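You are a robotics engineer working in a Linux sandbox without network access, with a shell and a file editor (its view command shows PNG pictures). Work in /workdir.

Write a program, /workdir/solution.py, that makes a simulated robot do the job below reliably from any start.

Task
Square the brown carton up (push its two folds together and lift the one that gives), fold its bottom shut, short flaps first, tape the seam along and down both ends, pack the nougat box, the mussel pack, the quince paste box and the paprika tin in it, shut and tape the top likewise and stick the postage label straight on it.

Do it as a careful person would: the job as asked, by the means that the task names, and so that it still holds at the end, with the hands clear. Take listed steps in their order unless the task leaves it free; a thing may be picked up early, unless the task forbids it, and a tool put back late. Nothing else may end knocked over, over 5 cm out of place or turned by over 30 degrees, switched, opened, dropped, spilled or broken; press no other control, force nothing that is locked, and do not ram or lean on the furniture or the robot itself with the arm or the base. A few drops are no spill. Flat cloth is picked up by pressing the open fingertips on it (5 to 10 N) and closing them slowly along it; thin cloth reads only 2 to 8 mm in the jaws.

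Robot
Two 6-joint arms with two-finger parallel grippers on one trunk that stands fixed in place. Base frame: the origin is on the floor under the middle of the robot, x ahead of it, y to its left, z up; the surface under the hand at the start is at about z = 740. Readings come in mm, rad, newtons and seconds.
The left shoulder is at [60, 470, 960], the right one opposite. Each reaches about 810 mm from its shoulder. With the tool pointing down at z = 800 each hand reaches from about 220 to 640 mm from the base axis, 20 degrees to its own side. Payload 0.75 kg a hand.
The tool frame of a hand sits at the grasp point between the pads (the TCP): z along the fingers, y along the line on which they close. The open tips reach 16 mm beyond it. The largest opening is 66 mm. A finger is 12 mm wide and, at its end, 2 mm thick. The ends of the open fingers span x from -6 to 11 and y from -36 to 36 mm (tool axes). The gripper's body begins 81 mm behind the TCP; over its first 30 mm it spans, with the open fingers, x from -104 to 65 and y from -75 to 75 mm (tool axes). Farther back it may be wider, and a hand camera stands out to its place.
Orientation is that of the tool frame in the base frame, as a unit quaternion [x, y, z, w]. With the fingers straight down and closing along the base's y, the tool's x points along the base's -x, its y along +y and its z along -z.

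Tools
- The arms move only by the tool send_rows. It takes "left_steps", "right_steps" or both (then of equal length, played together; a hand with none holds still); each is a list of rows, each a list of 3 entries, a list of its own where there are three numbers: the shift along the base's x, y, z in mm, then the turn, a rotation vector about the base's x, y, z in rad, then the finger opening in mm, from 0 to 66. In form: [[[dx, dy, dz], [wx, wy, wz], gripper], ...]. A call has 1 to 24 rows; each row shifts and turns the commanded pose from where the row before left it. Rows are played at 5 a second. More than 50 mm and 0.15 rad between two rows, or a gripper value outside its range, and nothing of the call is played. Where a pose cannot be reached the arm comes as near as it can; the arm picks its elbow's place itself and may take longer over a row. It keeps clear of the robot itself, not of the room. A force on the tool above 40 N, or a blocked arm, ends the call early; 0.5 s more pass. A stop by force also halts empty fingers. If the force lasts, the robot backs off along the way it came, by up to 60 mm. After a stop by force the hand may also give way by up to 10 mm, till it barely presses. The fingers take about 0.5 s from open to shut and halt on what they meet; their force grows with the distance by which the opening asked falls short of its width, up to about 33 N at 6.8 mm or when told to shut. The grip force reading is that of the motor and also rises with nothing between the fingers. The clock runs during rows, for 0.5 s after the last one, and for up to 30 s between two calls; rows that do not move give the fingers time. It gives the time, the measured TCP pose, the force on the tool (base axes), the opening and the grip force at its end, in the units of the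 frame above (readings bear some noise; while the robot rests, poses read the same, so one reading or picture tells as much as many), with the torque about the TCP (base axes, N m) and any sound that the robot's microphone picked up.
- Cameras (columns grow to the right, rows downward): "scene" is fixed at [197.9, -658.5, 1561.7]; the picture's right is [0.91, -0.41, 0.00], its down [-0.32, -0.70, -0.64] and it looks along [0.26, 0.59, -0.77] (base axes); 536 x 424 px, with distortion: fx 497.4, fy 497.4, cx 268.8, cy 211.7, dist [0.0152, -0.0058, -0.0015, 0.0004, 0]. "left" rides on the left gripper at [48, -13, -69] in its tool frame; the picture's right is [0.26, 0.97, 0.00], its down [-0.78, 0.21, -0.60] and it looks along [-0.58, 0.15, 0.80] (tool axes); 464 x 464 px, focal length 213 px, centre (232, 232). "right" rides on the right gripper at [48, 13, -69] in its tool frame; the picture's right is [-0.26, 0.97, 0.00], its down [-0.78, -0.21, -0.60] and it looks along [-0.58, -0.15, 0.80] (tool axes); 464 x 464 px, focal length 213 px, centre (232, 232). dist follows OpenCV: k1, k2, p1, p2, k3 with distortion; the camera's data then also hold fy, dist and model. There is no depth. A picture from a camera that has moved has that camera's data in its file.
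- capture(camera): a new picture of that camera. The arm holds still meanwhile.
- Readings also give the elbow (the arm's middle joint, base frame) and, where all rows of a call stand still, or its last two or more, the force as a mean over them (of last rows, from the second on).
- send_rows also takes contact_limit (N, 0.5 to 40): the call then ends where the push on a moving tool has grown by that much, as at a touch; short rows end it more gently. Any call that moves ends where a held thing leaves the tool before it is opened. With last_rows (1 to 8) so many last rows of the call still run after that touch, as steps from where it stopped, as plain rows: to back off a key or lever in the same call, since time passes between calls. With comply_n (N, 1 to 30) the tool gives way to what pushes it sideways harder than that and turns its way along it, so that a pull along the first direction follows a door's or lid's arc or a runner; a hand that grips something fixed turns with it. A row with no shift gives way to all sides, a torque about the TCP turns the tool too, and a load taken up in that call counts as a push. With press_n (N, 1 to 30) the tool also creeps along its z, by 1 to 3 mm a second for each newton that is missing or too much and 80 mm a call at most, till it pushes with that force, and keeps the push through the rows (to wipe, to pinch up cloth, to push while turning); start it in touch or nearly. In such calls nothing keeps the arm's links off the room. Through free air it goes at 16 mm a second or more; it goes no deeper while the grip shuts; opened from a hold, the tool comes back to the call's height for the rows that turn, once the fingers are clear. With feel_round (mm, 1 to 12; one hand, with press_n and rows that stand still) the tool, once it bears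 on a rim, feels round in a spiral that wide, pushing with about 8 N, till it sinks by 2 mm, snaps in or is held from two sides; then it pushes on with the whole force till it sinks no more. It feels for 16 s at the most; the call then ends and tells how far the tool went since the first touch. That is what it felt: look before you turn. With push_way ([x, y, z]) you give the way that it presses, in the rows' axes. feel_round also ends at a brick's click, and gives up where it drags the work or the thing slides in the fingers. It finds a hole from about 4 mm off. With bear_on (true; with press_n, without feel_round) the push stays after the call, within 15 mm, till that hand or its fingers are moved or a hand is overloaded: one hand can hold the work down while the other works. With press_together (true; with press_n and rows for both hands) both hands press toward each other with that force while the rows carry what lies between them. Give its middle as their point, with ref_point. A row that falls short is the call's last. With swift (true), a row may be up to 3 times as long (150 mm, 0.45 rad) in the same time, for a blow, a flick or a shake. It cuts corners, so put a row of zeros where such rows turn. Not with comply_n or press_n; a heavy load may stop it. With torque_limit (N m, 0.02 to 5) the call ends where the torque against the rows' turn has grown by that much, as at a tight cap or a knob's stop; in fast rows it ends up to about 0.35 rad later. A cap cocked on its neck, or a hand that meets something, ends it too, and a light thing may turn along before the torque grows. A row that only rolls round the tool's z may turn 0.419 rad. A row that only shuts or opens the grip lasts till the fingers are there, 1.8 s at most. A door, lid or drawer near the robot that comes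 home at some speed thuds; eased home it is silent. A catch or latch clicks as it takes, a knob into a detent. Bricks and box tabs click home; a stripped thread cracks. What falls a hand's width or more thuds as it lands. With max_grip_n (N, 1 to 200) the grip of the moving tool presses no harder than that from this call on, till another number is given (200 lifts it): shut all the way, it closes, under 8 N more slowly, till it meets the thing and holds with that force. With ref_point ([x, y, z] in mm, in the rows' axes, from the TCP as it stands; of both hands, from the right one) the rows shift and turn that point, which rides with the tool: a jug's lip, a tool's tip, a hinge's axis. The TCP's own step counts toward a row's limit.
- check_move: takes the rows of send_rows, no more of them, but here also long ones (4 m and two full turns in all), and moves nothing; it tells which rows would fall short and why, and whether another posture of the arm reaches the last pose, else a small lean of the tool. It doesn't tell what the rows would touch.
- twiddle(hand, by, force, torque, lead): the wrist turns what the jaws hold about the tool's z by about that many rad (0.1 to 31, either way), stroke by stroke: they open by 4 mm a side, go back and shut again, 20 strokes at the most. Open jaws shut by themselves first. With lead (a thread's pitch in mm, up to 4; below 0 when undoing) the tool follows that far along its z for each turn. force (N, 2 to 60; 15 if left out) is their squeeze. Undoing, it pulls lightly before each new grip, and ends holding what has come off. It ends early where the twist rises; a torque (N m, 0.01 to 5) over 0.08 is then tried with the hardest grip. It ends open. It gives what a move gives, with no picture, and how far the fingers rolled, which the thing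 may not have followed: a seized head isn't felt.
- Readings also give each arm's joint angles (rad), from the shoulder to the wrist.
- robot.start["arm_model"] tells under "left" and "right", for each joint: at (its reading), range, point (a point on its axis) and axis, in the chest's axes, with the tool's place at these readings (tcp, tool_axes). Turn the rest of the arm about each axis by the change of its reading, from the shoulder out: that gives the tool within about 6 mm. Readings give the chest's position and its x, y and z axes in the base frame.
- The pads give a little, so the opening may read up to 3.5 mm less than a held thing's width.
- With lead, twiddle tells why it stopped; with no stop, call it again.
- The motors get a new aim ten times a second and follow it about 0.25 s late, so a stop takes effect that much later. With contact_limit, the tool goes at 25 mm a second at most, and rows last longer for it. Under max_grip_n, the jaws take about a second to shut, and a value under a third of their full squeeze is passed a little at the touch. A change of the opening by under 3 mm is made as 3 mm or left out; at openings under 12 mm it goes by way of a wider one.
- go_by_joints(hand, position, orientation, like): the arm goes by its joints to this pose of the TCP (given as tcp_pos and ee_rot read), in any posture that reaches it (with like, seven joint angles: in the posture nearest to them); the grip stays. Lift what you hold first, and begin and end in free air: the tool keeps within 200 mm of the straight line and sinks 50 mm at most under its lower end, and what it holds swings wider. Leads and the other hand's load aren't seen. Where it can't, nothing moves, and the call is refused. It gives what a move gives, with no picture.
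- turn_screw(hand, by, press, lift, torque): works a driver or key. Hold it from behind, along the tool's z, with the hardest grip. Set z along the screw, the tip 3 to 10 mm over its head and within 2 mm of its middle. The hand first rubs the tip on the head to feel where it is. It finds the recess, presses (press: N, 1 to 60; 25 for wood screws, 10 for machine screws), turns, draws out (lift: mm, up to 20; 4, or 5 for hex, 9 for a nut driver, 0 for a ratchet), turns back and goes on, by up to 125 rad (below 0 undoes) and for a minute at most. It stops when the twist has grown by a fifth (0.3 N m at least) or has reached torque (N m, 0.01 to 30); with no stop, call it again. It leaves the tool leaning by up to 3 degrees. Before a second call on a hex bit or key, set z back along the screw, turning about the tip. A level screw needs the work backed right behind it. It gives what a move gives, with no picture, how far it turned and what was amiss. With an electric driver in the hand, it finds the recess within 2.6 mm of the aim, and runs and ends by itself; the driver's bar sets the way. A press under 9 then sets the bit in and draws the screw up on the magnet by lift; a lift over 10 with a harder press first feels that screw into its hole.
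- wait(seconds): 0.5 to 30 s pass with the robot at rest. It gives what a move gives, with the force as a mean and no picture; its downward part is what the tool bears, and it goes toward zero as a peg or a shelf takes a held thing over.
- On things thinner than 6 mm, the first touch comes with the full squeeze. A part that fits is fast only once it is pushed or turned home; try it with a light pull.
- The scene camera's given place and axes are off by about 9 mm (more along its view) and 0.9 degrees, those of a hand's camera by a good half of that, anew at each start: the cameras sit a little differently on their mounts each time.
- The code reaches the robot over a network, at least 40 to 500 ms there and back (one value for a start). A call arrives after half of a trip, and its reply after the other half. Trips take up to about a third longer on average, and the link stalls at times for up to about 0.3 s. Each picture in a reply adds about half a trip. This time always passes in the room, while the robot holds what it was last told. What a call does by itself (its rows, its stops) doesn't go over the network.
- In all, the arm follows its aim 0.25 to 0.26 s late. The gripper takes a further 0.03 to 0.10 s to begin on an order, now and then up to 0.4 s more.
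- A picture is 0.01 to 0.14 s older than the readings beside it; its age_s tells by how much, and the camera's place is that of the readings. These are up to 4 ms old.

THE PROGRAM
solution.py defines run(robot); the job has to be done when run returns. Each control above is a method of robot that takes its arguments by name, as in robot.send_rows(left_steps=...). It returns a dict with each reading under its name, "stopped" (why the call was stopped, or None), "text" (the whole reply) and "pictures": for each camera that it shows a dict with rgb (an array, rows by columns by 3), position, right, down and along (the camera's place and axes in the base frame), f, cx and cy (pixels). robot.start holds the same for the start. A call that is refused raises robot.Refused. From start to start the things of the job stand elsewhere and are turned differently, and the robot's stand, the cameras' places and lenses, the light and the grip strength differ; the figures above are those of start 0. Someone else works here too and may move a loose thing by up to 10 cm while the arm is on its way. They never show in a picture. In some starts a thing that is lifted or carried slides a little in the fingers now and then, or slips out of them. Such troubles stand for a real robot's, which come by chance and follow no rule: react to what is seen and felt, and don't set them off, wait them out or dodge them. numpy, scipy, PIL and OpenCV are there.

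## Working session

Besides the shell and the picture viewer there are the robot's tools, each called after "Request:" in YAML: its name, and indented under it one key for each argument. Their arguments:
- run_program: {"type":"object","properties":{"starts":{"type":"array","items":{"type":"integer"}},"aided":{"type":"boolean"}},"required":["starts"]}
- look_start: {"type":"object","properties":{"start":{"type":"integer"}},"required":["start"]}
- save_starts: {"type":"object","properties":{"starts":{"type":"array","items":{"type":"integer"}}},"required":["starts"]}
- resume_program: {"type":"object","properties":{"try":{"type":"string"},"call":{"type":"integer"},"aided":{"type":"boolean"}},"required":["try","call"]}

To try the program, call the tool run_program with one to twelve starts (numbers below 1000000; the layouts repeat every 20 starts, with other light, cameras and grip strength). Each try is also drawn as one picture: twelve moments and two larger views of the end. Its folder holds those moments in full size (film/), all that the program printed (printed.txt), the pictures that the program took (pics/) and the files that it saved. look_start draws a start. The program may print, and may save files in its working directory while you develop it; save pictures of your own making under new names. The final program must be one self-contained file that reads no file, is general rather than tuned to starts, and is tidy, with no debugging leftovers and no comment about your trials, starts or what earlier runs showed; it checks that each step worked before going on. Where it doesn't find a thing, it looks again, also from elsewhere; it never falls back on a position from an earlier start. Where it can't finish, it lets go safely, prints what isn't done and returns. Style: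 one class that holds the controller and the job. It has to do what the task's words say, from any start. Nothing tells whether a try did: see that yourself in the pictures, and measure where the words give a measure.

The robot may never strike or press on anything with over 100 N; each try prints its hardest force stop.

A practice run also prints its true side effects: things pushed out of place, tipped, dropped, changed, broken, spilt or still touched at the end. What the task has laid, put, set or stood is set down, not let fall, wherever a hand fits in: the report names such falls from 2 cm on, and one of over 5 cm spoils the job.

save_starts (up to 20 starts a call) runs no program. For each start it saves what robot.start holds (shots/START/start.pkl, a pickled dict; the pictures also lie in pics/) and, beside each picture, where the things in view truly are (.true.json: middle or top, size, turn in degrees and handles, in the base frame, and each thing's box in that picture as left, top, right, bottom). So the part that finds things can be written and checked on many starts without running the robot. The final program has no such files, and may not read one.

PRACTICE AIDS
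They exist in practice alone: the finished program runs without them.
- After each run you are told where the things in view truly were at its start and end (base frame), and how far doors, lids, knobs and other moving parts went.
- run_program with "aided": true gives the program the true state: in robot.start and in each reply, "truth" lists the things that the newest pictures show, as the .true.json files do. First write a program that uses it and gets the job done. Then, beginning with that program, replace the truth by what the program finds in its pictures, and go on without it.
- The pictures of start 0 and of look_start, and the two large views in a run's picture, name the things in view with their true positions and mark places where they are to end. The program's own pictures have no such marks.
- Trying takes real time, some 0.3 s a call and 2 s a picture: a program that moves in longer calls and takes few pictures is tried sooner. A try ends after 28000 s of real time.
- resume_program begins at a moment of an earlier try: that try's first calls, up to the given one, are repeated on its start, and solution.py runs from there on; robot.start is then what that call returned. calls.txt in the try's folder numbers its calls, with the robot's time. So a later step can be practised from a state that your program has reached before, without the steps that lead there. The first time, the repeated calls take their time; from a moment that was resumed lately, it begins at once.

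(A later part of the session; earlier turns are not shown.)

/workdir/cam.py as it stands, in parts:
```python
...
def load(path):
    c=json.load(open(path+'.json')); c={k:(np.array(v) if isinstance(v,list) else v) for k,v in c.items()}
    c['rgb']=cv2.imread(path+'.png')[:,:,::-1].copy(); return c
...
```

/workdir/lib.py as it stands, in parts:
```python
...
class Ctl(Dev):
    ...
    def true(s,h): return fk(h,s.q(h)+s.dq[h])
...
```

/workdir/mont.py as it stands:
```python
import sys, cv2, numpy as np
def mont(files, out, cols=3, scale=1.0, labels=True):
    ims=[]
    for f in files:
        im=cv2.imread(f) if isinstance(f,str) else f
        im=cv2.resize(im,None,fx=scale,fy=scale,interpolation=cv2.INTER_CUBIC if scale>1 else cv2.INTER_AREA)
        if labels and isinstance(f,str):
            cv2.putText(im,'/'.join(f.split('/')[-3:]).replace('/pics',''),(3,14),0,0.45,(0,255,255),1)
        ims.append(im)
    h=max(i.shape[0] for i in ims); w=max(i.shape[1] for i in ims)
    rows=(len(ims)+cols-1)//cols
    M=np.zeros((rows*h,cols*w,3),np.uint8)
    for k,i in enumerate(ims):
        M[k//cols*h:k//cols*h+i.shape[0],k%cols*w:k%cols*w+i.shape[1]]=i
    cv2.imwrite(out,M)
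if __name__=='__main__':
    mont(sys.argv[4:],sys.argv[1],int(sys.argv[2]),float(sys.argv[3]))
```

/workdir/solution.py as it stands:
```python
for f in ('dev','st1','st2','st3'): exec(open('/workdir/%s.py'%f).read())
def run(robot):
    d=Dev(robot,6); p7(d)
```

```bash
cd /workdir; cat st2.py
```

```text
def tape1(d):
    k=d.state(); end=BOTTOM; top,s,v,up=top_frame(k,end); E=LENGTH/2+BOARD
    d.verbose=True; d.shift('left',-8*up,step=4)
    G=lambda a,z,l,side=0:gun_pose(top+a*s+z*up+side*v,l,s,up)
    W=[(E+24,20,8),(E+24,-50,0),(E+10,-50,0),(E+10,0,0),(E,8,8),(20,8,25),(-10,8,35),(-40,8,45),(-E,8,58),(-E-10,-50,58),(-E-10,-50,35)]
    P=np.array([G(*w)[0] for w in W]); R=np.array([G(*w)[1] for w in W])
    b=d.choose('right',P[None],R[None],touch=('carton',),ignore=('arm',),least=-30); say(b.q.round(2),b.room)
    d.verbose=False; d.travel('right',b.q[0],pace=.6); d.settle('right'); d.verbose=True
    d.glide('right',*G(E+24,-50,0),step=12); d.settle('right'); d.state('scene','left','right'); d.ck('far')
    for a in (E+14,E+9,E+4):
        d.glide('right',*G(a,-50,0),step=3); d.state('scene'); d.rep(*SIDE)
    d.ck('touch')
def tape2(d):
    k=d.state(); end=BOTTOM; top,s,v,up=top_frame(k,end); E=LENGTH/2+BOARD
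    G=lambda a,z,l,side=0:gun_pose(top+a*s+z*up+side*v,l,s,up)
    def go(*W,step=8):
        d.glide('right',np.array([G(*w)[0] for w in W]),np.array([G(*w)[1] for w in W]),step=step); d.state(); t=[x for x in d.last_truth if 'tape' in x['name']]; say('    ',[(x['name'],x.get('centre'),x.get('yaw')) for x in t])
    go((E+5,-20,0),(E+5,0,0)); go((E+4,4,3),(E,5,6),(E-20,4,8)); go((30,4,15)); d.ck('half')
    pl,Rl=d.goal('left'); d.glide('left',[pl+22*up,pl+22*up+70*v,pl+70*v],step=12); d.state()
    go((-10,4,28),(-40,4,42)); go((-E+10,4,58)); d.ck('top')
    go((-E,5,58),(-E-4,4,58),(-E-5,0,58),(-E-5,-20,58)); go((-E-5,-50,58)); d.ck('down')
def cam_mount(h):
    s=SIDE[h]; along=unit(vec(-.58,-.15*s,.80)); right=unit(vec(-.26*s,.97,0)); right=unit(right-along*(right@along))
    return vec(48,13*s,-69),np.column_stack([right,np.cross(along,right),along])
def peek(d,h,target,way,dist=180,grip=66,**c):
    cp,cR=cam_mount(h); ro,up,j=grid(np.arange(0,360,20),[0,15,30],np.arange(5)); ways=unit(unit(way)+.3*np.array([[0,0,0],X,-X,Y,-Y]))[j]
    Rc=frame(ways,x=np.cross(ways,Z+.01*X))@spin(Z,ro)@spin(-X,up); R=Rc@cR.T; P=target-dist*ways-R@cp
    b=d.choose(h,P[:,None],R[:,None],cost=(j>0)*1.+np.abs(up-15)/30,opening=grip,**c); v=d.verbose; d.verbose=False; d.travel(h,b.q[0],grip=grip); d.verbose=v; d.call('capture',camera=h); return b
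def tape3(d):
    k=d.state(); end=BOTTOM; top,s,v,up=top_frame(k,end); E=LENGTH/2+BOARD
    G=lambda a,z,l,side=0:gun_pose(top+a*s+z*up+side*v,l,s,up)
    def go(*W,step=8):
        d.glide('right',np.array([G(*w)[0] for w in W]),np.array([G(*w)[1] for w in W]),step=step); d.state('scene','left'); t=[x for x in d.last_truth if 'tape' in x['name']]; say('    ',[(x['name'],x.get('centre'),x.get('yaw')) for x in t])
    d.shift('left',60*up+30*v)
    peek(d,'left',top-(E+5)*s-40*up,unit(.25*s-v-.3*up),150); d.ck('peek')
    for w in ((-E-1,-50,58),(-E+3,-50,58),(-E+1,-50,48),(-E+1,-50,40),(-E+1,-50,32),(-E-20,-50,32)): go(w,step=5)
    d.ck('cut')
def tape4(d):
    k=d.state(); end=BOTTOM; top,s,v,up=top_frame(k,end); E=LENGTH/2+BOARD; h='right'
    G=lambda a,z,l,side=0:gun_pose(top+a*s+z*up+side*v,l,s,up)
    def at():
        p,R=d.pose(h); r=p+R@GRIP_ROT.T@(ROLLER-GRIP)-top; return r@s,r@up,r@v
    def go(*W,step=8,press=None,way=None,cams=('scene',)):
        o={} if press is None else dict(press_n=press,push_way=way.tolist()); t=d.now['t']
        d.glide(h,np.array([G(*w)[0] for w in W]),np.array([G(*w)[1] for w in W]),step=step,**o); say('  roller',I(at()),'dt %.1f'%(d.now['t']-t),[ (k,v) for k,v in d.now.items() if 'press' in k or 'push' in k or 'crep' in k])
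        if press: d.restart(h)
        d.state(*cams)
    go((E+20,-50,0),step=2,press=2,way=-s); say(d.now['text'][:300]); a=at()[0]
    go((a,0,0),press=2,way=-s); a=at()[0]
    go((a-3,8,3),(a-20,14,8)); z=at()[1]
    go((a-24,z,8),step=2,press=6,way=-up); z=at()[1]
    go((30,z,15),press=6,way=-up); z=at()[1]
    pl,Rl=d.goal('left'); d.glide('left',[pl+22*up,pl+22*up+70*v,pl+70*v],step=12); d.state()
    go((-10,z,28),(-40,z,42),(-E+8,z,58),press=6,way=-up,step=14); z=at()[1]; d.ck('top')
    go((-E-12,z-3,58),(-E-16,z-20,58)); a,z,_=at()
    go((a,z-4,58),step=2,press=2,way=s); a=at()[0]
    go((a,-50,58),press=2,way=s); a=at()[0]; d.ck('down')
    for l in (45,35,25): go((a,-50,l),press=3,way=s); a=at()[0]
    go((a-25,-50,25)); d.shift('left',60*up+30*v); peek(d,'left',top-(E+5)*s-40*up,unit(.5*s-v-.3*up),150); d.ck('cut')
def tape5(d):
    k=d.state(); end=BOTTOM; top,s,v,up=top_frame(k,end); E=LENGTH/2+BOARD; h='right'
    G=lambda a,z,l,side=0:gun_pose(top+a*s+z*up+side*v,l,s,up)
    def go(*W,step=8,cams=('scene',)):
        d.glide(h,np.array([G(*w)[0] for w in W]),np.array([G(*w)[1] for w in W]),step=step)
        d.state(*cams); t=d.truth['red tape gun']; p,R=d.pose(h); Rg=R@GRIP_ROT.T; say('    gun',I((np.array(t['centre'])-p)@Rg+GRIP),'|',I((np.array(t['handles'][0])-p)@Rg+GRIP),d.now['right_moment'])
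    d.shift('left',-5*up)
    go((-E-6,4,58),(-E-10,-4,58),(-E-8,-12,58)); go((-E+4,-14,58)); go((-E+5,-50,58)); d.ck('down')
    for l in (48,38,28): go((-E+5,-48,l))
    go((-E-25,-48,28)); d.shift('left',60*up+30*v); peek(d,'left',top-(E+5)*s-40*up,unit(.4*s-v-.3*up),170); d.ck('cut')
def gun_back(d,G=vec(459,-477,777),Rg=np.eye(3)):
    off=vec(0,2,-2,4,-4,6,-6); R=(spin(Z,off)@Rg@GRIP_ROT)[:,None]; P=G+Rg@GRIP; d.verbose=False
    b=d.choose('right',np.array([[P+100*Z,P+20*Z,P-3*Z]]),R,cost=np.abs(off)/2,opening=30,touch=('gun','table'),least=-20); say('gun yaw',off[b.index])
    d.travel('right',b.q[0],pace=.7); d.glide('right',b.pos[1]); d.settle('right'); d.verbose=True; d.glide('right',b.pos[2],step=6); d.set_grip('right',60,rows=4)
    d.load['right']=np.zeros((0,4)); d.world.update(gun_boxes(G,Rg)); d.glide('right',[P+vec(-10,0,40),P+vec(-20,0,110)])
def tape6(d):
    k=d.state(); top,s,v,up=top_frame(k,BOTTOM); E=LENGTH/2+BOARD; d.verbose=False
    d.travel('left',inverse('left',vec(380,150,1050),frame(tilted(20,-60),x=-X)))
    d.shift('right',vec(-10,0,100)); gun_back(d); d.state(); d.ck('gunback')
    peek(d,'right',top+E*s-20*up,unit(-s+.5*v-.7*up),170); peek(d,'right',top-E*s-20*up,unit(s+.5*v-.7*up),170)
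def tape7(d):
    k=d.state(); end=BOTTOM; top,s,v,up=top_frame(k,end); E=LENGTH/2+BOARD; h='right'
    G=lambda a,z,l,side=0:gun_pose(top+a*s+z*up+side*v,l,s,up)
    def go(*W,step=8,cams=('scene',)):
        d.glide(h,np.array([G(*w)[0] for w in W]),np.array([G(*w)[1] for w in W]),step=step)
        d.state(*cams); t=d.truth['red tape gun']; p,R=d.pose(h); Rg=R@GRIP_ROT.T; say('    gun',I((np.array(t['centre'])-p)@Rg+GRIP),'|',I((np.array(t['handles'][0])-p)@Rg+GRIP),d.now['right_moment'],t['centre'],t['handles'])
    d.shift('left',-5*up); go((E+20,-62,0))
    for a in (12,8,4,0,-4): go((E+a,-62,0),step=4)
    for z in (-45,-25,-5): go((E-2,z,0))
    d.ck('up')
def tape8(d):
    k=d.state(); end=BOTTOM; top,s,v,up=top_frame(k,end); E=LENGTH/2+BOARD; h='right'
    G=lambda a,z,l,side=0:gun_pose(top+a*s+z*up+side*v,l,s,up)
    def at():
        p,R=d.pose(h); r=p+R@GRIP_ROT.T@(ROLLER-GRIP)-top; return r@s,r@up,r@v
    def go(*W,step=8):
        d.glide(h,np.array([G(*w)[0] for w in W]),np.array([G(*w)[1] for w in W]),step=step); say('   roller',I(vec(*W[-1][:2])-[E*np.sign(W[-1][0]),0]),'->',I(vec(*at())-[E*np.sign(W[-1][0]),0,0]),d.now['right_moment'])
    go((E+2,6,2),(E-4,7,5),(E-20,3,8)); go((30,2,15),step=12)
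    pl,Rl=d.goal('left'); d.glide('left',[pl+27*up,pl+27*up+70*v,pl+70*v],step=12)
    go((-10,2,28),(-40,2,42),(-E+10,2,58),step=12); go((-E-6,4,58),(-E-10,-4,58),(-E-8,-12,58)); go((-E+4,-14,58)); go((-E+5,-58,58))
    go((-E+5,-56,46),(-E+5,-54,35)); go((-E-25,-50,38)); d.verbose=False
    d.shift('left',60*up+30*v); d.travel('left',inverse('left',vec(380,150,1050),frame(tilted(20,-60),x=-X)))
    d.shift('right',vec(-10,0,100)); gun_back(d); d.state()
    peek(d,'right',top+E*s-20*up,unit(-s+.5*v-.7*up),170); d.ck('taped')
def flip(d):
    k=d.state(); top,s,v,up=top_frame(k,BOTTOM); c0=k.pos-6*up; W=WIDTH/2+BOARD; d.verbose=False
    corners=np.array([(a*109,b) for a in(-1,1) for b in (58.2,-115.5)])
    def centre(phi): f=np.radians(phi); return c0*[1,1,0]+(TABLE+14-(corners@[np.sin(f),np.cos(f)]).min())*Z
    low=c0*[1,1,0]+(TABLE+58.2)*Z; PH=[0,15,30,45,60,75,90,105,120,135,150,165,180]; C=[centre(p) for p in PH]; C[6]=(C[5]+C[7])/2
    R,t,a,ro=tool_options([35,45,55,65],heading(-v)+np.array([-15,0,15,30]))
    W0=[(c0+60*Z,30,0),(c0,12,0),(c0,0,0)]+[(c,0,p) for c,p in zip(C,PH)]+[(low,0,180),(low,20,180),(low+40*Z,35,180)]
    P=np.stack([tip_pose(c+(W+g)*v,v,R) for c,g,_ in W0],1)
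    L=d.choose('left',P,R[:,None],cost=np.abs(t-55)/10+np.abs(a-heading(-v))/30,opening=0,touch=('carton',)); say('left',t[L.index],a[L.index],ro[L.index])
    t0,t1,ym,sg,ro=grid([15,25,35],[25,35,45],[-20,0,20],[-1,1],[0,180]); P,R=[],[]
    for c,g,phi in W0:
        y=(spin(v,sg*phi)@s); cs=np.cos(np.radians(phi)); t=(t0 if phi<90 else t1)*abs(cs); yaw=ym*np.sin(np.radians(phi))
        z=v-Z*np.tan(np.radians(t))[:,None]+s*np.tan(np.radians(yaw))[:,None]; z=z-y*(z*y).sum(-1,keepdims=True)
        Rr=frame(z,y=y)@spin(Z,ro); R.append(Rr); P.append(tip_pose(c-(W+g)*v,-v,Rr,66))
    B=d.choose('right',np.stack(P,1),np.stack(R,1),cost=t0/20+t1/20+np.abs(ym)/20,opening=66,ignore=('carton',)); i=B.index; say('right',t0[i],t1[i],ym[i],sg[i],ro[i],B.q[[0,-1]])
    d.travel('left',L.q[0],grip=0); d.travel('right',B.q[0],grip=66); S={'left':L,'right':B}
    def both(js,n,**kw): d.follow({h:np.concatenate([d.solve(h,*between((b.pos[j-1],b.rot[j-1]),(b.pos[j],b.rot[j]),n)) for j in js]) for h,b in S.items()},**kw)
    both([1],4); d.settle(*SIDE); d.verbose=True; both([2],3); d.press({'left':-14*v,'right':14*v}); d.state()
    def rel(): k=d.state(); say('      tips',*[I((d.pose(h)[0]+d.pose(h)[1]@TIP-k.pos)@k.rot)+' |' for h in SIDE],d.now['right_moment'])
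    rel()
    for js in ([3,4,5,6],[7,8,9],[10,11,12],[13],[14],[15],[16]): both(js,3); rel()
    d.press({'left':0*v,'right':0*v}); both([17,18],3); d.state(); d.ck('flipped')
def tape9(d):
    k=d.state(); end=BOTTOM; top,s,v,up=top_frame(k,end); E=LENGTH/2+BOARD; h='right'; d.point[h]=(ROLLER-GRIP)@GRIP_ROT
    G=lambda a,z,l,side=0:gun_pose(top+a*s+z*up+side*v,l,s,up)
    def at():
        p,R=d.pose(h); r=p+R@d.point[h]-top; return r@s,r@up,r@v
    def go(*W,step=8,push=None):
        d.glide(h,np.array([G(*w)[0] for w in W]),np.array([G(*w)[1] for w in W]),step=step,push=push); say('   roller',I(vec(*W[-1][:2])-[E*np.sign(W[-1][0]),0]),'->',I(vec(*at())-[E*np.sign(W[-1][0]),0,0]),d.now['right_moment'])
    d.shift('left',-5*up); go((E+20,-62,0)); go((E+10,-62,0),step=2,push=-6.5*s); d.state()
    for z in (-56,-50,-40,-30,-15,0): go((E+10,z,0))
    d.state(); go((E+8,8,2),(E,11,5),push=-5*up,step=4); go((E-20,10,8),push=-7*up); go((30,10,15),step=12)
    pl,Rl=d.goal('left'); d.glide('left',[pl+27*up,pl+27*up+70*v,pl+70*v],step=12)
    go((-10,10,28),(-40,10,42),(-E+10,8,58),step=12,push=-4*up); go((-E-6,8,58),(-E-10,2,58),(-E-8,-6,58),push=0*s); go((-E-4,-8,58),step=1,push=5*s); go((-E-4,-52,58))
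    go((-E-5,-52,46),(-E-7,-50,35)); go((-E-25,-50,38),push=0*s); d.verbose=False
    d.shift('left',60*up+30*v); d.travel('left',inverse('left',vec(380,150,1050),frame(tilted(20,-60),x=-X)))
    d.shift('right',vec(-10,0,100)); gun_back(d); d.state(); d.point[h]=TIP
    peek(d,'right',top+E*s-20*up,unit(-s+.5*v-.7*up),170); d.ck('taped')
def flip(d,F=18):
    k=d.state(); top,s,v,up=top_frame(k,BOTTOM); c0=k.pos-8*up; W=WIDTH/2+BOARD; d.verbose=False
    corners=np.array([(a*109,b) for a in(-1,1) for b in (60.2,-113.5)])
    def centre(phi): f=np.radians(phi); return c0*[1,1,0]+(TABLE+16-(corners@[np.sin(f),np.cos(f)]).min())*Z
    low=c0*[1,1,0]+(TABLE+60)*Z; PH=[0,15,30,45,60,75,90,105,120,135,150,165,180]; C=[centre(p) for p in PH]; C[6]=(C[5]+C[7])/2
    R,t,a,ro=tool_options([35,45,55,65],heading(-v)+np.array([-15,0,15,30]))
    W0=[(c0+60*Z,30,0),(c0,12,0),(c0,0,0)]+[(c,0,p) for c,p in zip(C,PH)]+[(low,0,180),(low,25,180),(low+40*Z,40,180)]
    P=np.stack([tip_pose(c+(W+g)*v,v,R) for c,g,_ in W0],1)
    L=d.choose('left',P,R[:,None],cost=np.abs(t-55)/10+np.abs(a-heading(-v))/30,opening=0,touch=('carton',)); say('left',t[L.index],a[L.index],ro[L.index])
    t0,t1,ym,sg,ro=grid([15,25,35],[25,35,45],[-20,0,20],[-1,1],[0,180]); P,R=[],[]
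    for c,g,phi in W0:
        y=(spin(v,sg*phi)@s); cs=np.cos(np.radians(phi)); t=(t0 if phi<90 else t1)*abs(cs); yaw=ym*np.sin(np.radians(phi))
        z=v-Z*np.tan(np.radians(t))[:,None]+s*np.tan(np.radians(yaw))[:,None]; z=z-y*(z*y).sum(-1,keepdims=True)
        Rr=frame(z,y=y)@spin(Z,ro); R.append(Rr); P.append(tip_pose(c-(W+g)*v,-v,Rr,66))
    B=d.choose('right',np.stack(P,1),np.stack(R,1),cost=t0/20+t1/20+np.abs(ym)/20,opening=66,ignore=('carton',)); i=B.index; say('right',t0[i],t1[i],ym[i],sg[i],ro[i],B.q[[0,-1]])
    d.travel('left',L.q[0],grip=0); d.travel('right',B.q[0],grip=66); S={'left':L,'right':B}
    def both(js,n,**kw): d.follow({h:np.concatenate([d.solve(h,*between((b.pos[j-1],b.rot[j-1]),(b.pos[j],b.rot[j]),n)) for j in js]) for h,b in S.items()},**kw)
    both([1],4); d.settle(*SIDE); d.verbose=True; both([2],3); d.press({'left':-F*v,'right':F*v})
    def fix():
        for h,b in S.items(): b.pos=b.pos+v*((d.pose(h)[0]-d.goal(h)[0])@v)
    def rel(): k=d.state(); say('      tips',*[I((d.pose(h)[0]+d.pose(h)[1]@TIP-k.pos)@k.rot)+' |' for h in SIDE],d.now['right_moment'])
    fix(); both([2],2); rel()
    both(range(3,13),3); rel()
    for j in (13,14,15,16):
        paths={h:d.solve(h,*between((b.pos[j-1],b.rot[j-1]),(b.pos[j],b.rot[j]),4)) for h,b in S.items()}
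        for i in (0,2):
            if not d.follow({h:p[i:i+2] for h,p in paths.items()}): d.state('scene','right','left'); return
            if j>13: rel()
    d.press({'left':0*v,'right':0*v}); both([17,18],3); d.state(); d.ck('flipped')
```

```bash
cd /workdir; cat st3.py; cat fake.py last.sh crop.py
```

```text
def flap_touch(k,end,i,angle,side,R,reach=51,off=0):
    """TCP where closed fingers touch the flap's outer (side 1) or inner (-1) face, with the tip or with a flank on its edge."""
    f=flap(k,end,i,angle); n=side*f.out; face=f.hinge+f.out*BOARD*(side>0)+off*f.along
    z=R[...,2]; slope=np.arctan2(-z@n,-z@f.way)-np.radians(22)
    slope=np.minimum(slope,0)[...,None]
    return tip_pose(face+FLAP*f.way-(FLAP-reach)*(f.way*np.cos(slope)+n*np.sin(slope)),n,R)
def sides_of(k,end):
    top,s,v,up=top_frame(k,end); return {'left':FRONT,'right':BACK} if wall(k,FRONT).out@v>0 else {'left':BACK,'right':FRONT}
def spread(d,k,to=-95):
    top,s,v,up=top_frame(k,TOP); side=sides_of(k,TOP); B={}; A=[15,15,0,-15,-30,-45,-60,-75,to]
    for h in SIDE:
        R,t,a,ro=tool_options([15,22,30,38],heading(v*SIDE[h])+np.array([-30,-15,0,15,30]))
        P=[flap_touch(k,TOP,side[h],b,-1,R) for b in A]; P[0]=P[0]+50*up; P+=[P[-1]+60*up+15*v*-SIDE[h],P[-1]+110*up]
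        B[h]=d.choose(h,np.stack(P,1),R[:,None],cost=t/10+np.abs(a-heading(v*SIDE[h]))/40+(ro==0)*2,opening=0,ignore=(f'carton flap 1{side[h]}','arm'),want=12,least=0)
        say(h,t[B[h].index],a[B[h].index],ro[B[h].index])
    say('apart',d.clearance('left',B['left'].q[:3],0,ignore=('carton',),other=B['right'].q[1]))
    d.verbose=False
    for h in ('right','left'): d.travel(h,B[h].q[0],grip=0)
    go=lambda js,step=10:d.follow({h:d.line(h,B[h].pos[js],step=step) for h in SIDE})
    d.settle(*SIDE); go([1],20); d.verbose=True
    for js in ([2,3,4],[5,6],[7,8]): go(js); d.state()
    d.call('wait',seconds=3); go([9,10],15); return d.state(tag='free')
def p1(d):
    k=d.state(); d.shift('left',120*Z); d.shift('right',120*Z); k=spread(d,k); d.ck('spread')
    say([(n,t) for n,t in d.truth.items() if 'carton' not in n])
GOODS={'nougat box':(135,52,22),'mussel pack':(100,56,28),'quince paste box':(70,50,36),'paprika tin':(48,38,66)}
def good(d,n):
    t=d.truth[n]; d.world[n]=box(t['centre'],GOODS[n],spin(Z,t['yaw']+90*(n[0]=='q'))); return d.world[n]
def grasps(size,pitches,offsets):
    p,o,ro=grid(pitches,offsets,[0,180]); R=spin(Z,ro)@spin(Y,p)@frame(-Z,x=-X)
    tip=o[:,None]*X+((size[2]/2-max(13,size[2]/3))+6*np.abs(np.sin(np.radians(p))))[:,None]*Z
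    return tip-R@TIP,R,np.abs(p)/15+np.abs(o)/12
def held(g,P,R): return g.centre+P@g.rot.T,g.rot@R
def pick(d,h,n,b,P,R,force=15):
    g=d.world[n]; d.verbose=False; d.travel(h,b.q[0],grip=66); d.glide(h,b.pos[1]); d.settle(h); d.verbose=True; d.glide(h,b.pos[2],step=10)
    d.set_grip(h,0,rows=5,max_grip_n=force); say('   grasp force',d.now[h+'_grasp_force']); d.world.pop(n); d.load[h]=fill(box(-P@R,2*g.half,R.T),12); d.glide(h,b.pos[0],step=15); d.verbose=False
def release(d,h,n,g,gap,back):
    d.set_grip(h,gap); d.load[h]=np.zeros((0,4)); d.world[n]=g; d.glide(h,back,step=15)
def relay(d,n,spot):
    g=d.world[n]; P,R,c=grasps(GOODS[n],[-40,-25,-12,0,12,25,40],[0]); p0,R0=held(g,P,R); p1,R1=held(spot,P,R)
    b=d.choose('left',np.stack([p0+70*Z,p0+25*Z,p0,p1+60*Z,p1+12*Z,p1],1),np.stack([R0]*3+[R1]*3,1),cost=c,opening=66,touch=(n,'parcel board','table'),want=10,least=0,leap=[2]); i=b.index
    say(n,'left',I(R[i][:,2]*100),'room %.0f'%b.room); pick(d,'left',n,b,P[i],R[i]); d.travel('left',b.q[3]); d.glide('left',b.pos[4]); d.settle('left'); d.verbose=True
    d.glide('left',b.pos[5]-2*Z,step=5); release(d,'left',n,spot,66,b.pos[3]); d.verbose=False
    d.travel('left',inverse('left',vec(330,250,1000),frame(-Z,x=-X)))
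def pack(d,k,n,a,w):
    top,s,v,up=top_frame(k,TOP); size=vec(*GOODS[n]); g=d.world[n]; floor=top*[1,1,0]+(TABLE+2*BOARD)*Z
    P,R,c=grasps(size,[-16,-8,0,8,16],[-16,-8,0,8,16]); i,roll,fl=grid(np.arange(len(P)),[12,16,20,24] if abs(a)>30 else [0],[0,180]); P,R,c=P[i],R[i],c[i]
    sg=np.sign(a); T=spin(v,-sg*roll); edge=floor+(a-sg*size[1]/2)*s+w*v
    Rg=T@np.column_stack([v,-s,up])@spin(Z,fl); cg=edge+T@(sg*size[1]/2*s+size[2]/2*up)
    p1=cg+np.einsum('nij,nj->ni',Rg,P); R1=Rg@R; p0,R0=held(g,P,R); inn=-sg*8*s
    b=d.choose('right',np.stack([p0+70*Z,p0+25*Z,p0,p1+190*Z+inn,p1+110*Z+inn,p1+30*Z+inn/2,p1],1),np.stack([R0]*3+[R1]*4,1),cost=c+roll/8,opening=size[1]+8,touch=(n,'table','parcel','carton flap 0'),want=12,least=-5,leap=[2]); i=b.index
    say(n,'right',I(P[i]),I(R[i][:,2]*100),roll[i],'room %.0f'%b.room,'x',I(R1[i][:,0]*100)); pick(d,'right',n,b,P[i],R[i]); d.travel('right',b.q[3]); d.glide('right',b.pos[4]); d.settle('right'); d.verbose=True
    d.glide('right',b.pos[5],step=12); d.settle('right'); d.glide('right',b.pos[6],step=8); d.state('right'); say('   ',d.truth[n],'want',I(cg[i]))
    release(d,'right',n,box(floor+a*s+w*v+size[2]/2*up,size,np.column_stack([v,-s,up])),min(size[1]+10,66),b.pos[5:2:-1]); k=d.state('right'); t=d.truth[n]; say('   in',I((t['centre']-floor)@np.column_stack([s,v,up])),t['yaw'],t['tilt']); return k
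def p2(d):
    k=d.state(); d.verbose=False
    for n in GOODS: good(d,n)
    d.world.pop('postage label',0); d.travel('left',inverse('left',vec(330,250,1000),frame(-Z,x=-X))); k=move_by_flap(d,k,(380,-235),0,TOP,sides_of(k,TOP)['right']); d.ck('moved')
    for n,a,w in (('nougat box',-63,0),('mussel pack',65,0),('quince paste box',0,28),('paprika tin',0,-40)):
        d.travel('right',inverse('right',vec(330,-300,1020),frame(-Z,x=-X)))
        relay(d,n,box((380,0,TABLE+GOODS[n][2]/2),GOODS[n],spin(Z,10))); sp=d.world[n]; d.state()
        if d.now['t']!=d.robot.start['t']: say('   staged',d.truth[n]); good(d,n)
        k=pack(d,k,n,a,w)
        d.ck(n)
def shut(d,k,end):
    top,s,v,up=top_frame(k,end); side=sides_of(k,end); B={}; a0=min(k.flaps[end,[FRONT,BACK]])
    A=np.r_[a0-20,a0-20,np.linspace(a0,90,10)]
    for h,tilts,az in (('left',[45,52,60],heading(-v)+np.array([0,15,30])),('right',[35,45,55],heading(v)+np.array([-30,-15,0]))):
        R,t,a,ro=tool_options(tilts,az); P=[flap_touch(k,end,side[h],b,1,R,52)-4*up*(b==90) for b in A]; P[0]=P[0]-50*R[...,2]
        if h=='left':
            for dz in (15,0): P.append(tip_pose(top-50*s-18*v+dz*up,up,R))
        B[h]=d.choose(h,np.stack(P,1),R[:,None],cost=np.abs(t-(60 if h=='left' else 45))/10+np.abs(a-heading(v*SIDE[h]))/40,opening=0,ignore=(f'carton flap {end}','arm'),touch=('carton wall',),want=12,least=0)
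        say(h,t[B[h].index],a[B[h].index],ro[B[h].index])
    d.verbose=False
    for h in ('right','left'): d.travel(h,B[h].q[0],grip=0)
    go=lambda js,step=10:d.follow({h:d.line(h,B[h].pos[js],step=step) for h in SIDE})
    d.settle(*SIDE); go([1],20); d.verbose=True
    for js in ([2,3,4,5],[6,7,8],[9,10,11]): go(js); d.state()
    d.glide('left',[B['left'].pos[11]+15*up,B['left'].pos[12],B['left'].pos[13]],step=12); d.press({'left':-15*up}); d.state()
    d.shift('right',90*up-40*v); d.rep('left'); return d.state('scene','right')
def tape(d,k,end):
    top,s,v,up=top_frame(k,end); E=LENGTH/2+BOARD; h='right'; d.point[h]=(ROLLER-GRIP)@GRIP_ROT; off=np.zeros(2)
    G=lambda a,z,l:gun_pose(top+(a+off[0])*s+(z+off[1])*up,l,s,up)
    def at():
        p,R=d.pose(h); r=p+R@d.point[h]-top; return vec(r@s,r@up,r@v)
    def go(*W,step=8,push=None):
        ok=d.glide(h,np.array([G(*w)[0] for w in W]),np.array([G(*w)[1] for w in W]),step=step,push=push); e=[E*np.sign(W[-1][0]),0,0]
        say('   roller',I(vec(*W[-1][:2])-e[:2]),'->',I(at()-e),'F',I(d.force(h)),'M',d.now['right_moment'],'gap',d.gap(h)); assert ok
    W=[(E+40,40,0),(E+30,-58,0),(E+12,0,0),(30,12,15),(-10,12,28),(-40,12,42),(-70,12,50),(-E,12,58),(-E-12,-55,58),(-E-12,-55,46),(-E-12,-55,35)]
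    b=d.choose(h,np.array([[G(*w)[0] for w in W]]),np.array([[G(*w)[1] for w in W]]),ignore=('carton','arm'),least=-50); say(b.q[[0,-2]],b.room)
    d.verbose=False; d.travel(h,b.q[0]); go((E+30,-58,0),step=20); d.settle(h); d.state('right')
    go((E+20,-58,0)); go((E+10,-58,0),step=2,push=-6.5*s); off[0]=at()[0]-E-12
    go((E+10,-30,0)); go((E+10,-2,0)); d.state()
    go((E+15,4,0),(E+12,18,2),(E,24,4),push=0*s); go((E-8,18,5)); go((E-8,10,5),step=2,push=-7*up); off[1]=at()[1]-12; d.state('scene','right')
    go((30,10,15),step=12)
    pl,Rl=d.goal('left'); d.press({'left':0*up},2); d.glide('left',[pl+17*up,pl+17*up+70*v,pl+70*v],step=12); d.press({'left':-15*up},2)
    go((-10,10,28),(-40,10,42),(-E+14,10,58),step=12,push=-4*up); off[1]=at()[1]-12; d.state()
    go((-E+2,12,58),(-E-14,14,58),(-E-24,0,58),(-E-24,-14,58),push=0*s); go((-E-10,-14,58),step=2,push=5*s); off[0]=at()[0]+E+12; d.state('scene','right')
    go((-E-10,-54,58)); go((-E-10,-54,46),(-E-10,-52,35)); go((-E-35,-50,38),push=0*s); d.point[h]=TIP
    d.press({'left':0*up},2); d.shift('left',60*up+30*v); d.travel('left',inverse('left',vec(380,150,1050),frame(tilted(20,-60),x=-X)))
    d.shift('right',vec(-10,0,110)); gun_back(d); d.state()
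    peek(d,'right',top+E*s-20*up,unit(-s+.5*v-.7*up),170)
def p3(d):
    k=d.state(); d.verbose=False; d.set_grip('right',66,max_grip_n=200); d.set_grip('left',66,max_grip_n=200)
    k=move_by_flap(d,k,(375,-165),-20,TOP,sides_of(k,TOP)['right'])
    k=crease(d,'right',k,TOP,RIGHT,to=147); k=crease(d,'right',k,TOP,LEFT,to=152); d.ck('creased')
    k=shut(d,k,TOP); d.ck('shut'); take_gun(d); d.ck('gun'); tape(d,k,TOP); d.ck('taped')
def p4(d):
    k=d.state(); top,s,v,up=top_frame(k,TOP); E=108.7; d.verbose=False
    for n in GOODS: d.world.pop(n,0)
    peek(d,'right',top-E*s-30*up,unit(s+.7*v-.9*up),170)
    peek(d,'right',vec(700,-250,830),unit(vec(1,0,-.6)),230)
    peek(d,'left',vec(410,203,823),unit(vec(-.3,-1,-.35)),150)
    peek(d,'left',vec(390,203,823),unit(vec(0,-.3,-1)),160); d.ck('seen')
def tape(d,k,end,down=56):
    top,s,v,up=top_frame(k,end); E=LENGTH/2+BOARD; h='right'; d.point[h]=(ROLLER-GRIP)@GRIP_ROT
    G=lambda a,z,l:gun_pose(top+a*s+z*up,l,s,up)
    def at():
        p,R=d.pose(h); r=p+R@d.point[h]-top; return vec(r@s,r@up,r@v)
    def go(*W,step=8,push=None):
        ok=d.glide(h,np.array([G(*w)[0] for w in W]),np.array([G(*w)[1] for w in W]),step=step,push=push); e=[E*np.sign(W[-1][0]),0,0]
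        say('   roller',I(vec(*W[-1][:2])-e[:2]),'->',I(at()-e),'F',I(d.force(h)),'M',d.now['right_moment'],'gap',d.gap(h),d.now.get('heard','')); assert ok
        return d.now.get('heard','')
    def creep(sg,z,lean):
        for a in range(14,-20,-4):
            if 'rip' in go((sg*(E+a),z,lean)): break
        go((sg*(E+a-3),z,lean)); return sg*(E+a-3)
    W=[(E+40,40,0),(E+30,-58,0),(E+12,0,0),(30,12,15),(-10,12,28),(-40,12,42),(-70,12,50),(-E,12,58),(-E-12,-55,58),(-E-12,-55,46),(-E-12,-55,35)]
    b=d.choose(h,np.array([[G(*w)[0] for w in W]]),np.array([[G(*w)[1] for w in W]]),ignore=('carton','arm'),least=-50); say(b.q[[0,-2]],b.room)
    d.verbose=False; d.travel(h,b.q[0]); go((E+30,-down,0),step=20); d.settle(h)
    a=creep(1,-down,0); go((a,-30,0)); go((a,-2,0))
    go((E+14,6,0),(E+12,20,2),(E,26,4),(E-10,22,5)); go((E-10,8,5),step=4,push=-6*up)
    go((30,8,15),step=12)
    pl,Rl=d.goal('left'); d.press({'left':0*up},2); d.glide('left',[pl+17*up,pl+17*up+70*v,pl+70*v],step=12); d.press({'left':-15*up},2)
    go((-10,8,28),(-40,8,42),(-E+8,8,58),step=12,push=-5*up)
    go((-E+4,16,58),push=0*s); go((-E-14,18,58),(-E-24,4,58),(-E-22,-14,58)); a=creep(-1,-14,58)
    go((a,-35,58)); go((a,-down,58)); go((a,-down,50)); go((a,-down,43)); go((a,-down,35)); go((-E-35,-50,38)); d.point[h]=TIP
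    d.press({'left':0*up},2); d.shift('left',60*up+30*v); d.travel('left',inverse('left',vec(380,150,1050),frame(tilted(20,-60),x=-X)))
    d.shift('right',vec(-10,0,110)); gun_back(d); d.state()
    peek(d,'right',top+E*s-20*up,unit(-s+.5*v-.7*up),170); peek(d,'right',top-E*s-30*up,unit(s+.7*v-.9*up),170)
def p5(d):
    k=d.state(); d.verbose=False
    k=move_by_flap(d,k,(375,-165),160,BOTTOM,sides_of(k,BOTTOM)['right'])
    k=shut(d,k,BOTTOM); d.ck('shut'); take_gun(d); d.ck('gun'); tape(d,k,BOTTOM); d.ck('taped')
def shove(d,k,xy,yaw,F=12):
    top,s,v,up=top_frame(k,TOP); W=WIDTH/2+BOARD; d.verbose=False; c0=k.pos+10*Z; c1=vec(*xy,c0[2]); dy=wrap(yaw-heading(s),180); S={}
    for h,tilts,gap in (('left',[45,55,65],0),('right',[35,45,55],66)):
        R,t,a,ro=tool_options(tilts,heading(v*SIDE[h])+np.array([0,15,30] if h=='left' else [0])); P=[];RR=[]
        for f,g,z in ((0,30,60),(0,12,0),(0,-3,0),(1,-3,0),(1,20,0),(1,35,60)):
            T=spin(Z,dy*f); n=T@v*-SIDE[h]; Rr=T@R if h=='right' else R; P.append(tip_pose(c0+(c1-c0)*f+(W+g)*n+z*Z,n,Rr,gap)); RR.append(Rr)
        S[h]=b=d.choose(h,np.stack(P,1),np.stack(RR,1),cost=np.abs(t-50)/10,opening=gap,ignore=('carton',)); d.travel(h,b.q[0],grip=gap)
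    go=lambda j,n:d.together({h:(b.pos[j],b.rot[j]) for h,b in S.items()},n)
    go(1,4); d.settle(*SIDE); d.verbose=True; go(2,3); d.press({'left':-F*v,'right':F*v}); go(3,10); d.press({h:0*v for h in SIDE}); go(4,2); go(5,3); return st(d,changed(k,pos=c1-10*Z,rot=spin(Z,dy)@k.rot))
def take_label(d,alpha=75,tilt=65):
    t=d.truth['postage label']; f=d.truth['label feeder']; c=vec(*t['centre']); way=spin(Z,t['yaw']+90)@X; way*=np.sign(way@(vec(*f['centre'])-c)); side=np.cross(Z,way)
    d.world.pop('postage label',0); z=tilted(tilt,heading(way)+alpha); R=frame(z,y=Z)@spin(Z,vec(0,180)); tip=c-(57-13)*way-np.sign(alpha)*(38-15)*side; P=tip-R@TIP
    b=d.choose('left',np.stack([P-45*z+10*Z,P-35*z*[1,1,0],P,P+10*Z-15*way,P+60*Z-30*way],1),R[:,None],opening=26,least=-5); d.verbose=False
    d.travel('left',b.q[0],grip=26); d.glide('left',b.pos[1]); d.settle('left'); d.verbose=True; d.glide('left',b.pos[2],step=8); d.settle('left')
    def see(): d.state('scene','left','right'); say('   ',d.truth['postage label'])
    peek(d,'right',c-40*way,unit(vec(-.1,1,-.45)),260); see(); d.set_grip('left',0,rows=4); see(); d.glide('left',b.pos[3],step=5); see(); d.glide('left',b.pos[4],step=8); see()
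    d.label=Record(pos=(c-b.pos[2])@b.rot[2],rot=b.rot[2].T@np.column_stack([way,side,Z]))
def p6(d):
    k=d.state(); k=shove(d,k,(365,-95),-5); d.ck('shoved'); take_label(d); d.ck('label')
def lay_label(d,k):
    top,s,v,up=top_frame(k,TOP); L=d.label; d.verbose=False; c=top+30*v; Rl=np.column_stack([-s,-v,up]); R=Rl@L.rot.T; P=c-R@L.pos+3*up
    tip=P+R@TIP; away=unit((tip-c)*[1,1,0])
    def see(*cams):
        d.state(*cams); t=d.truth['postage label']; say('    label',I((t['centre']-top)@np.column_stack([s,v,up])),'yaw %.0f'%wrap(t['yaw']-90-heading(s),180),t['tilt'],vec(*t['foot_top_z'])-top[2])
    d.shift('left',80*Z); peek(d,'right',c+30*up,unit(v*1-.3*s-.5*up),270)
    d.glide('left',P+120*up-16*away,R,step=15); d.settle('left'); see('scene','right'); d.ck('above')
    for z,a in ((85,16),(65,16),(45,10),(25,4),(10,1),(0,0)):
        d.glide('left',P+z*up-a*away,step=6); see('right')
    d.ck('down'); d.set_grip('left',12); see('right','left'); d.glide('left',P+2*up-35*R[:,2]*[1,1,0],step=5); see('right','left'); d.shift('left',60*up+30*v); see('scene','right')
def p7(d):
    k=d.state(); lay_label(d,k); d.ck('laid')
# offline dry run of solution.py from a checkpoint, with an ideal robot
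import sys,pickle,glob,numpy as np
exec(open('/workdir/solution.py').read())
ck=sorted(glob.glob('/workdir/runs/%s*/ck_*.pkl'%sys.argv[1]),key=lambda f:float(f.split('ck_')[1][:-4]))[int(sys.argv[2]) if len(sys.argv)>2 else -1]
class Fake:
    class Refused(Exception): pass
    def __init__(s): s.start=pickle.load(open(ck,'rb'))['now']
def call(s,name,**kw):
    s.n+=1; r=dict(s.now); r['stopped']=None
    for h in SIDE:
        p,R=forward(h,s.aim[h]); r[h+'_tcp_pos']=p.tolist(); r[h+'_ee_rot']=Rotation.from_matrix(R).as_quat().tolist(); r[h+'_joint angles']=np.insert(s.aim[h],2,0).tolist()
    s.now=r; return r
Dev.call=call; Dev.state=lambda s,*a,**k:s.k; Dev.ck=lambda s,n='':None
_log=sys.stdout
run(Fake())
#!/bin/bash
# usage: last.sh [cols scale glob]  -> prints log of newest run, montage of its pictures in v/a.png
R=${R:-$(ls -d /workdir/runs/*/ | sort | tail -1)}; echo $R; grep -v '^\[{' $R/log.txt | cut -c1-${W:-170} | tail -${N:-80}
cd $R/pics; F=$(ls ${3:-*.png} | grep -v ^000_ | tail -${M:-12}); [ -n "$F" ] && python3 /workdir/mont.py /workdir/v/a.png ${1:-4} ${2:-0.8} $F
import sys,glob,cv2,numpy as np
# crop.py out cols scale x0 y0 x1 y1 files...
out,cols,sc=sys.argv[1],int(sys.argv[2]),float(sys.argv[3]); x0,y0,x1,y1=map(int,sys.argv[4:8]); ims=[]
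for f in sys.argv[8:]:
    im=cv2.resize(cv2.imread(f)[y0:y1,x0:x1],None,fx=sc,fy=sc,interpolation=cv2.INTER_CUBIC); cv2.putText(im,f.split('/')[-1][:5],(2,12),0,.45,(0,255,255)); ims.append(im)
while len(ims)%cols: ims.append(ims[0]*0)
cv2.imwrite(out,np.vstack([np.hstack(ims[i:i+cols]) for i in range(0,len(ims),cols)]))
```

```bash
cd /workdir; ls shots/0 shots/0/pics runs | head -60; python3 - <<'E'
import json,glob
f=glob.glob('shots/0/pics/*scene*.true.json')[0]
for t in json.load(open(f)): print(t)
E
```

```text
runs:
003_start4
004_start28
004_start4
004_start8
005_start4
006_start6
007_start6
008_start6
009_start6
010_start6
011_start6
012_start6
013_start6
014_start6
015_start6
016_start6
017_start6
018_start6
019_start6
020_start6
021_start6
022_start6
023_start6
024_start6
025_start6
026_start6
027_start6
028_start6
029_start6
030_start6
031_start6
032_start6
033_start11
033_start23
033_start6
034_start6
035_start6
036_start6
037_start6
038_start6
039_start6
040_start6
041_start6
042_start6
043_start6
044_start6
045_start6
046_start6
047_start6
048_start6
049_start6
050_start6
051_start6
052_start6
053_start6
054_start6
055_start6
056_start6
057_start6
time_s
things
```

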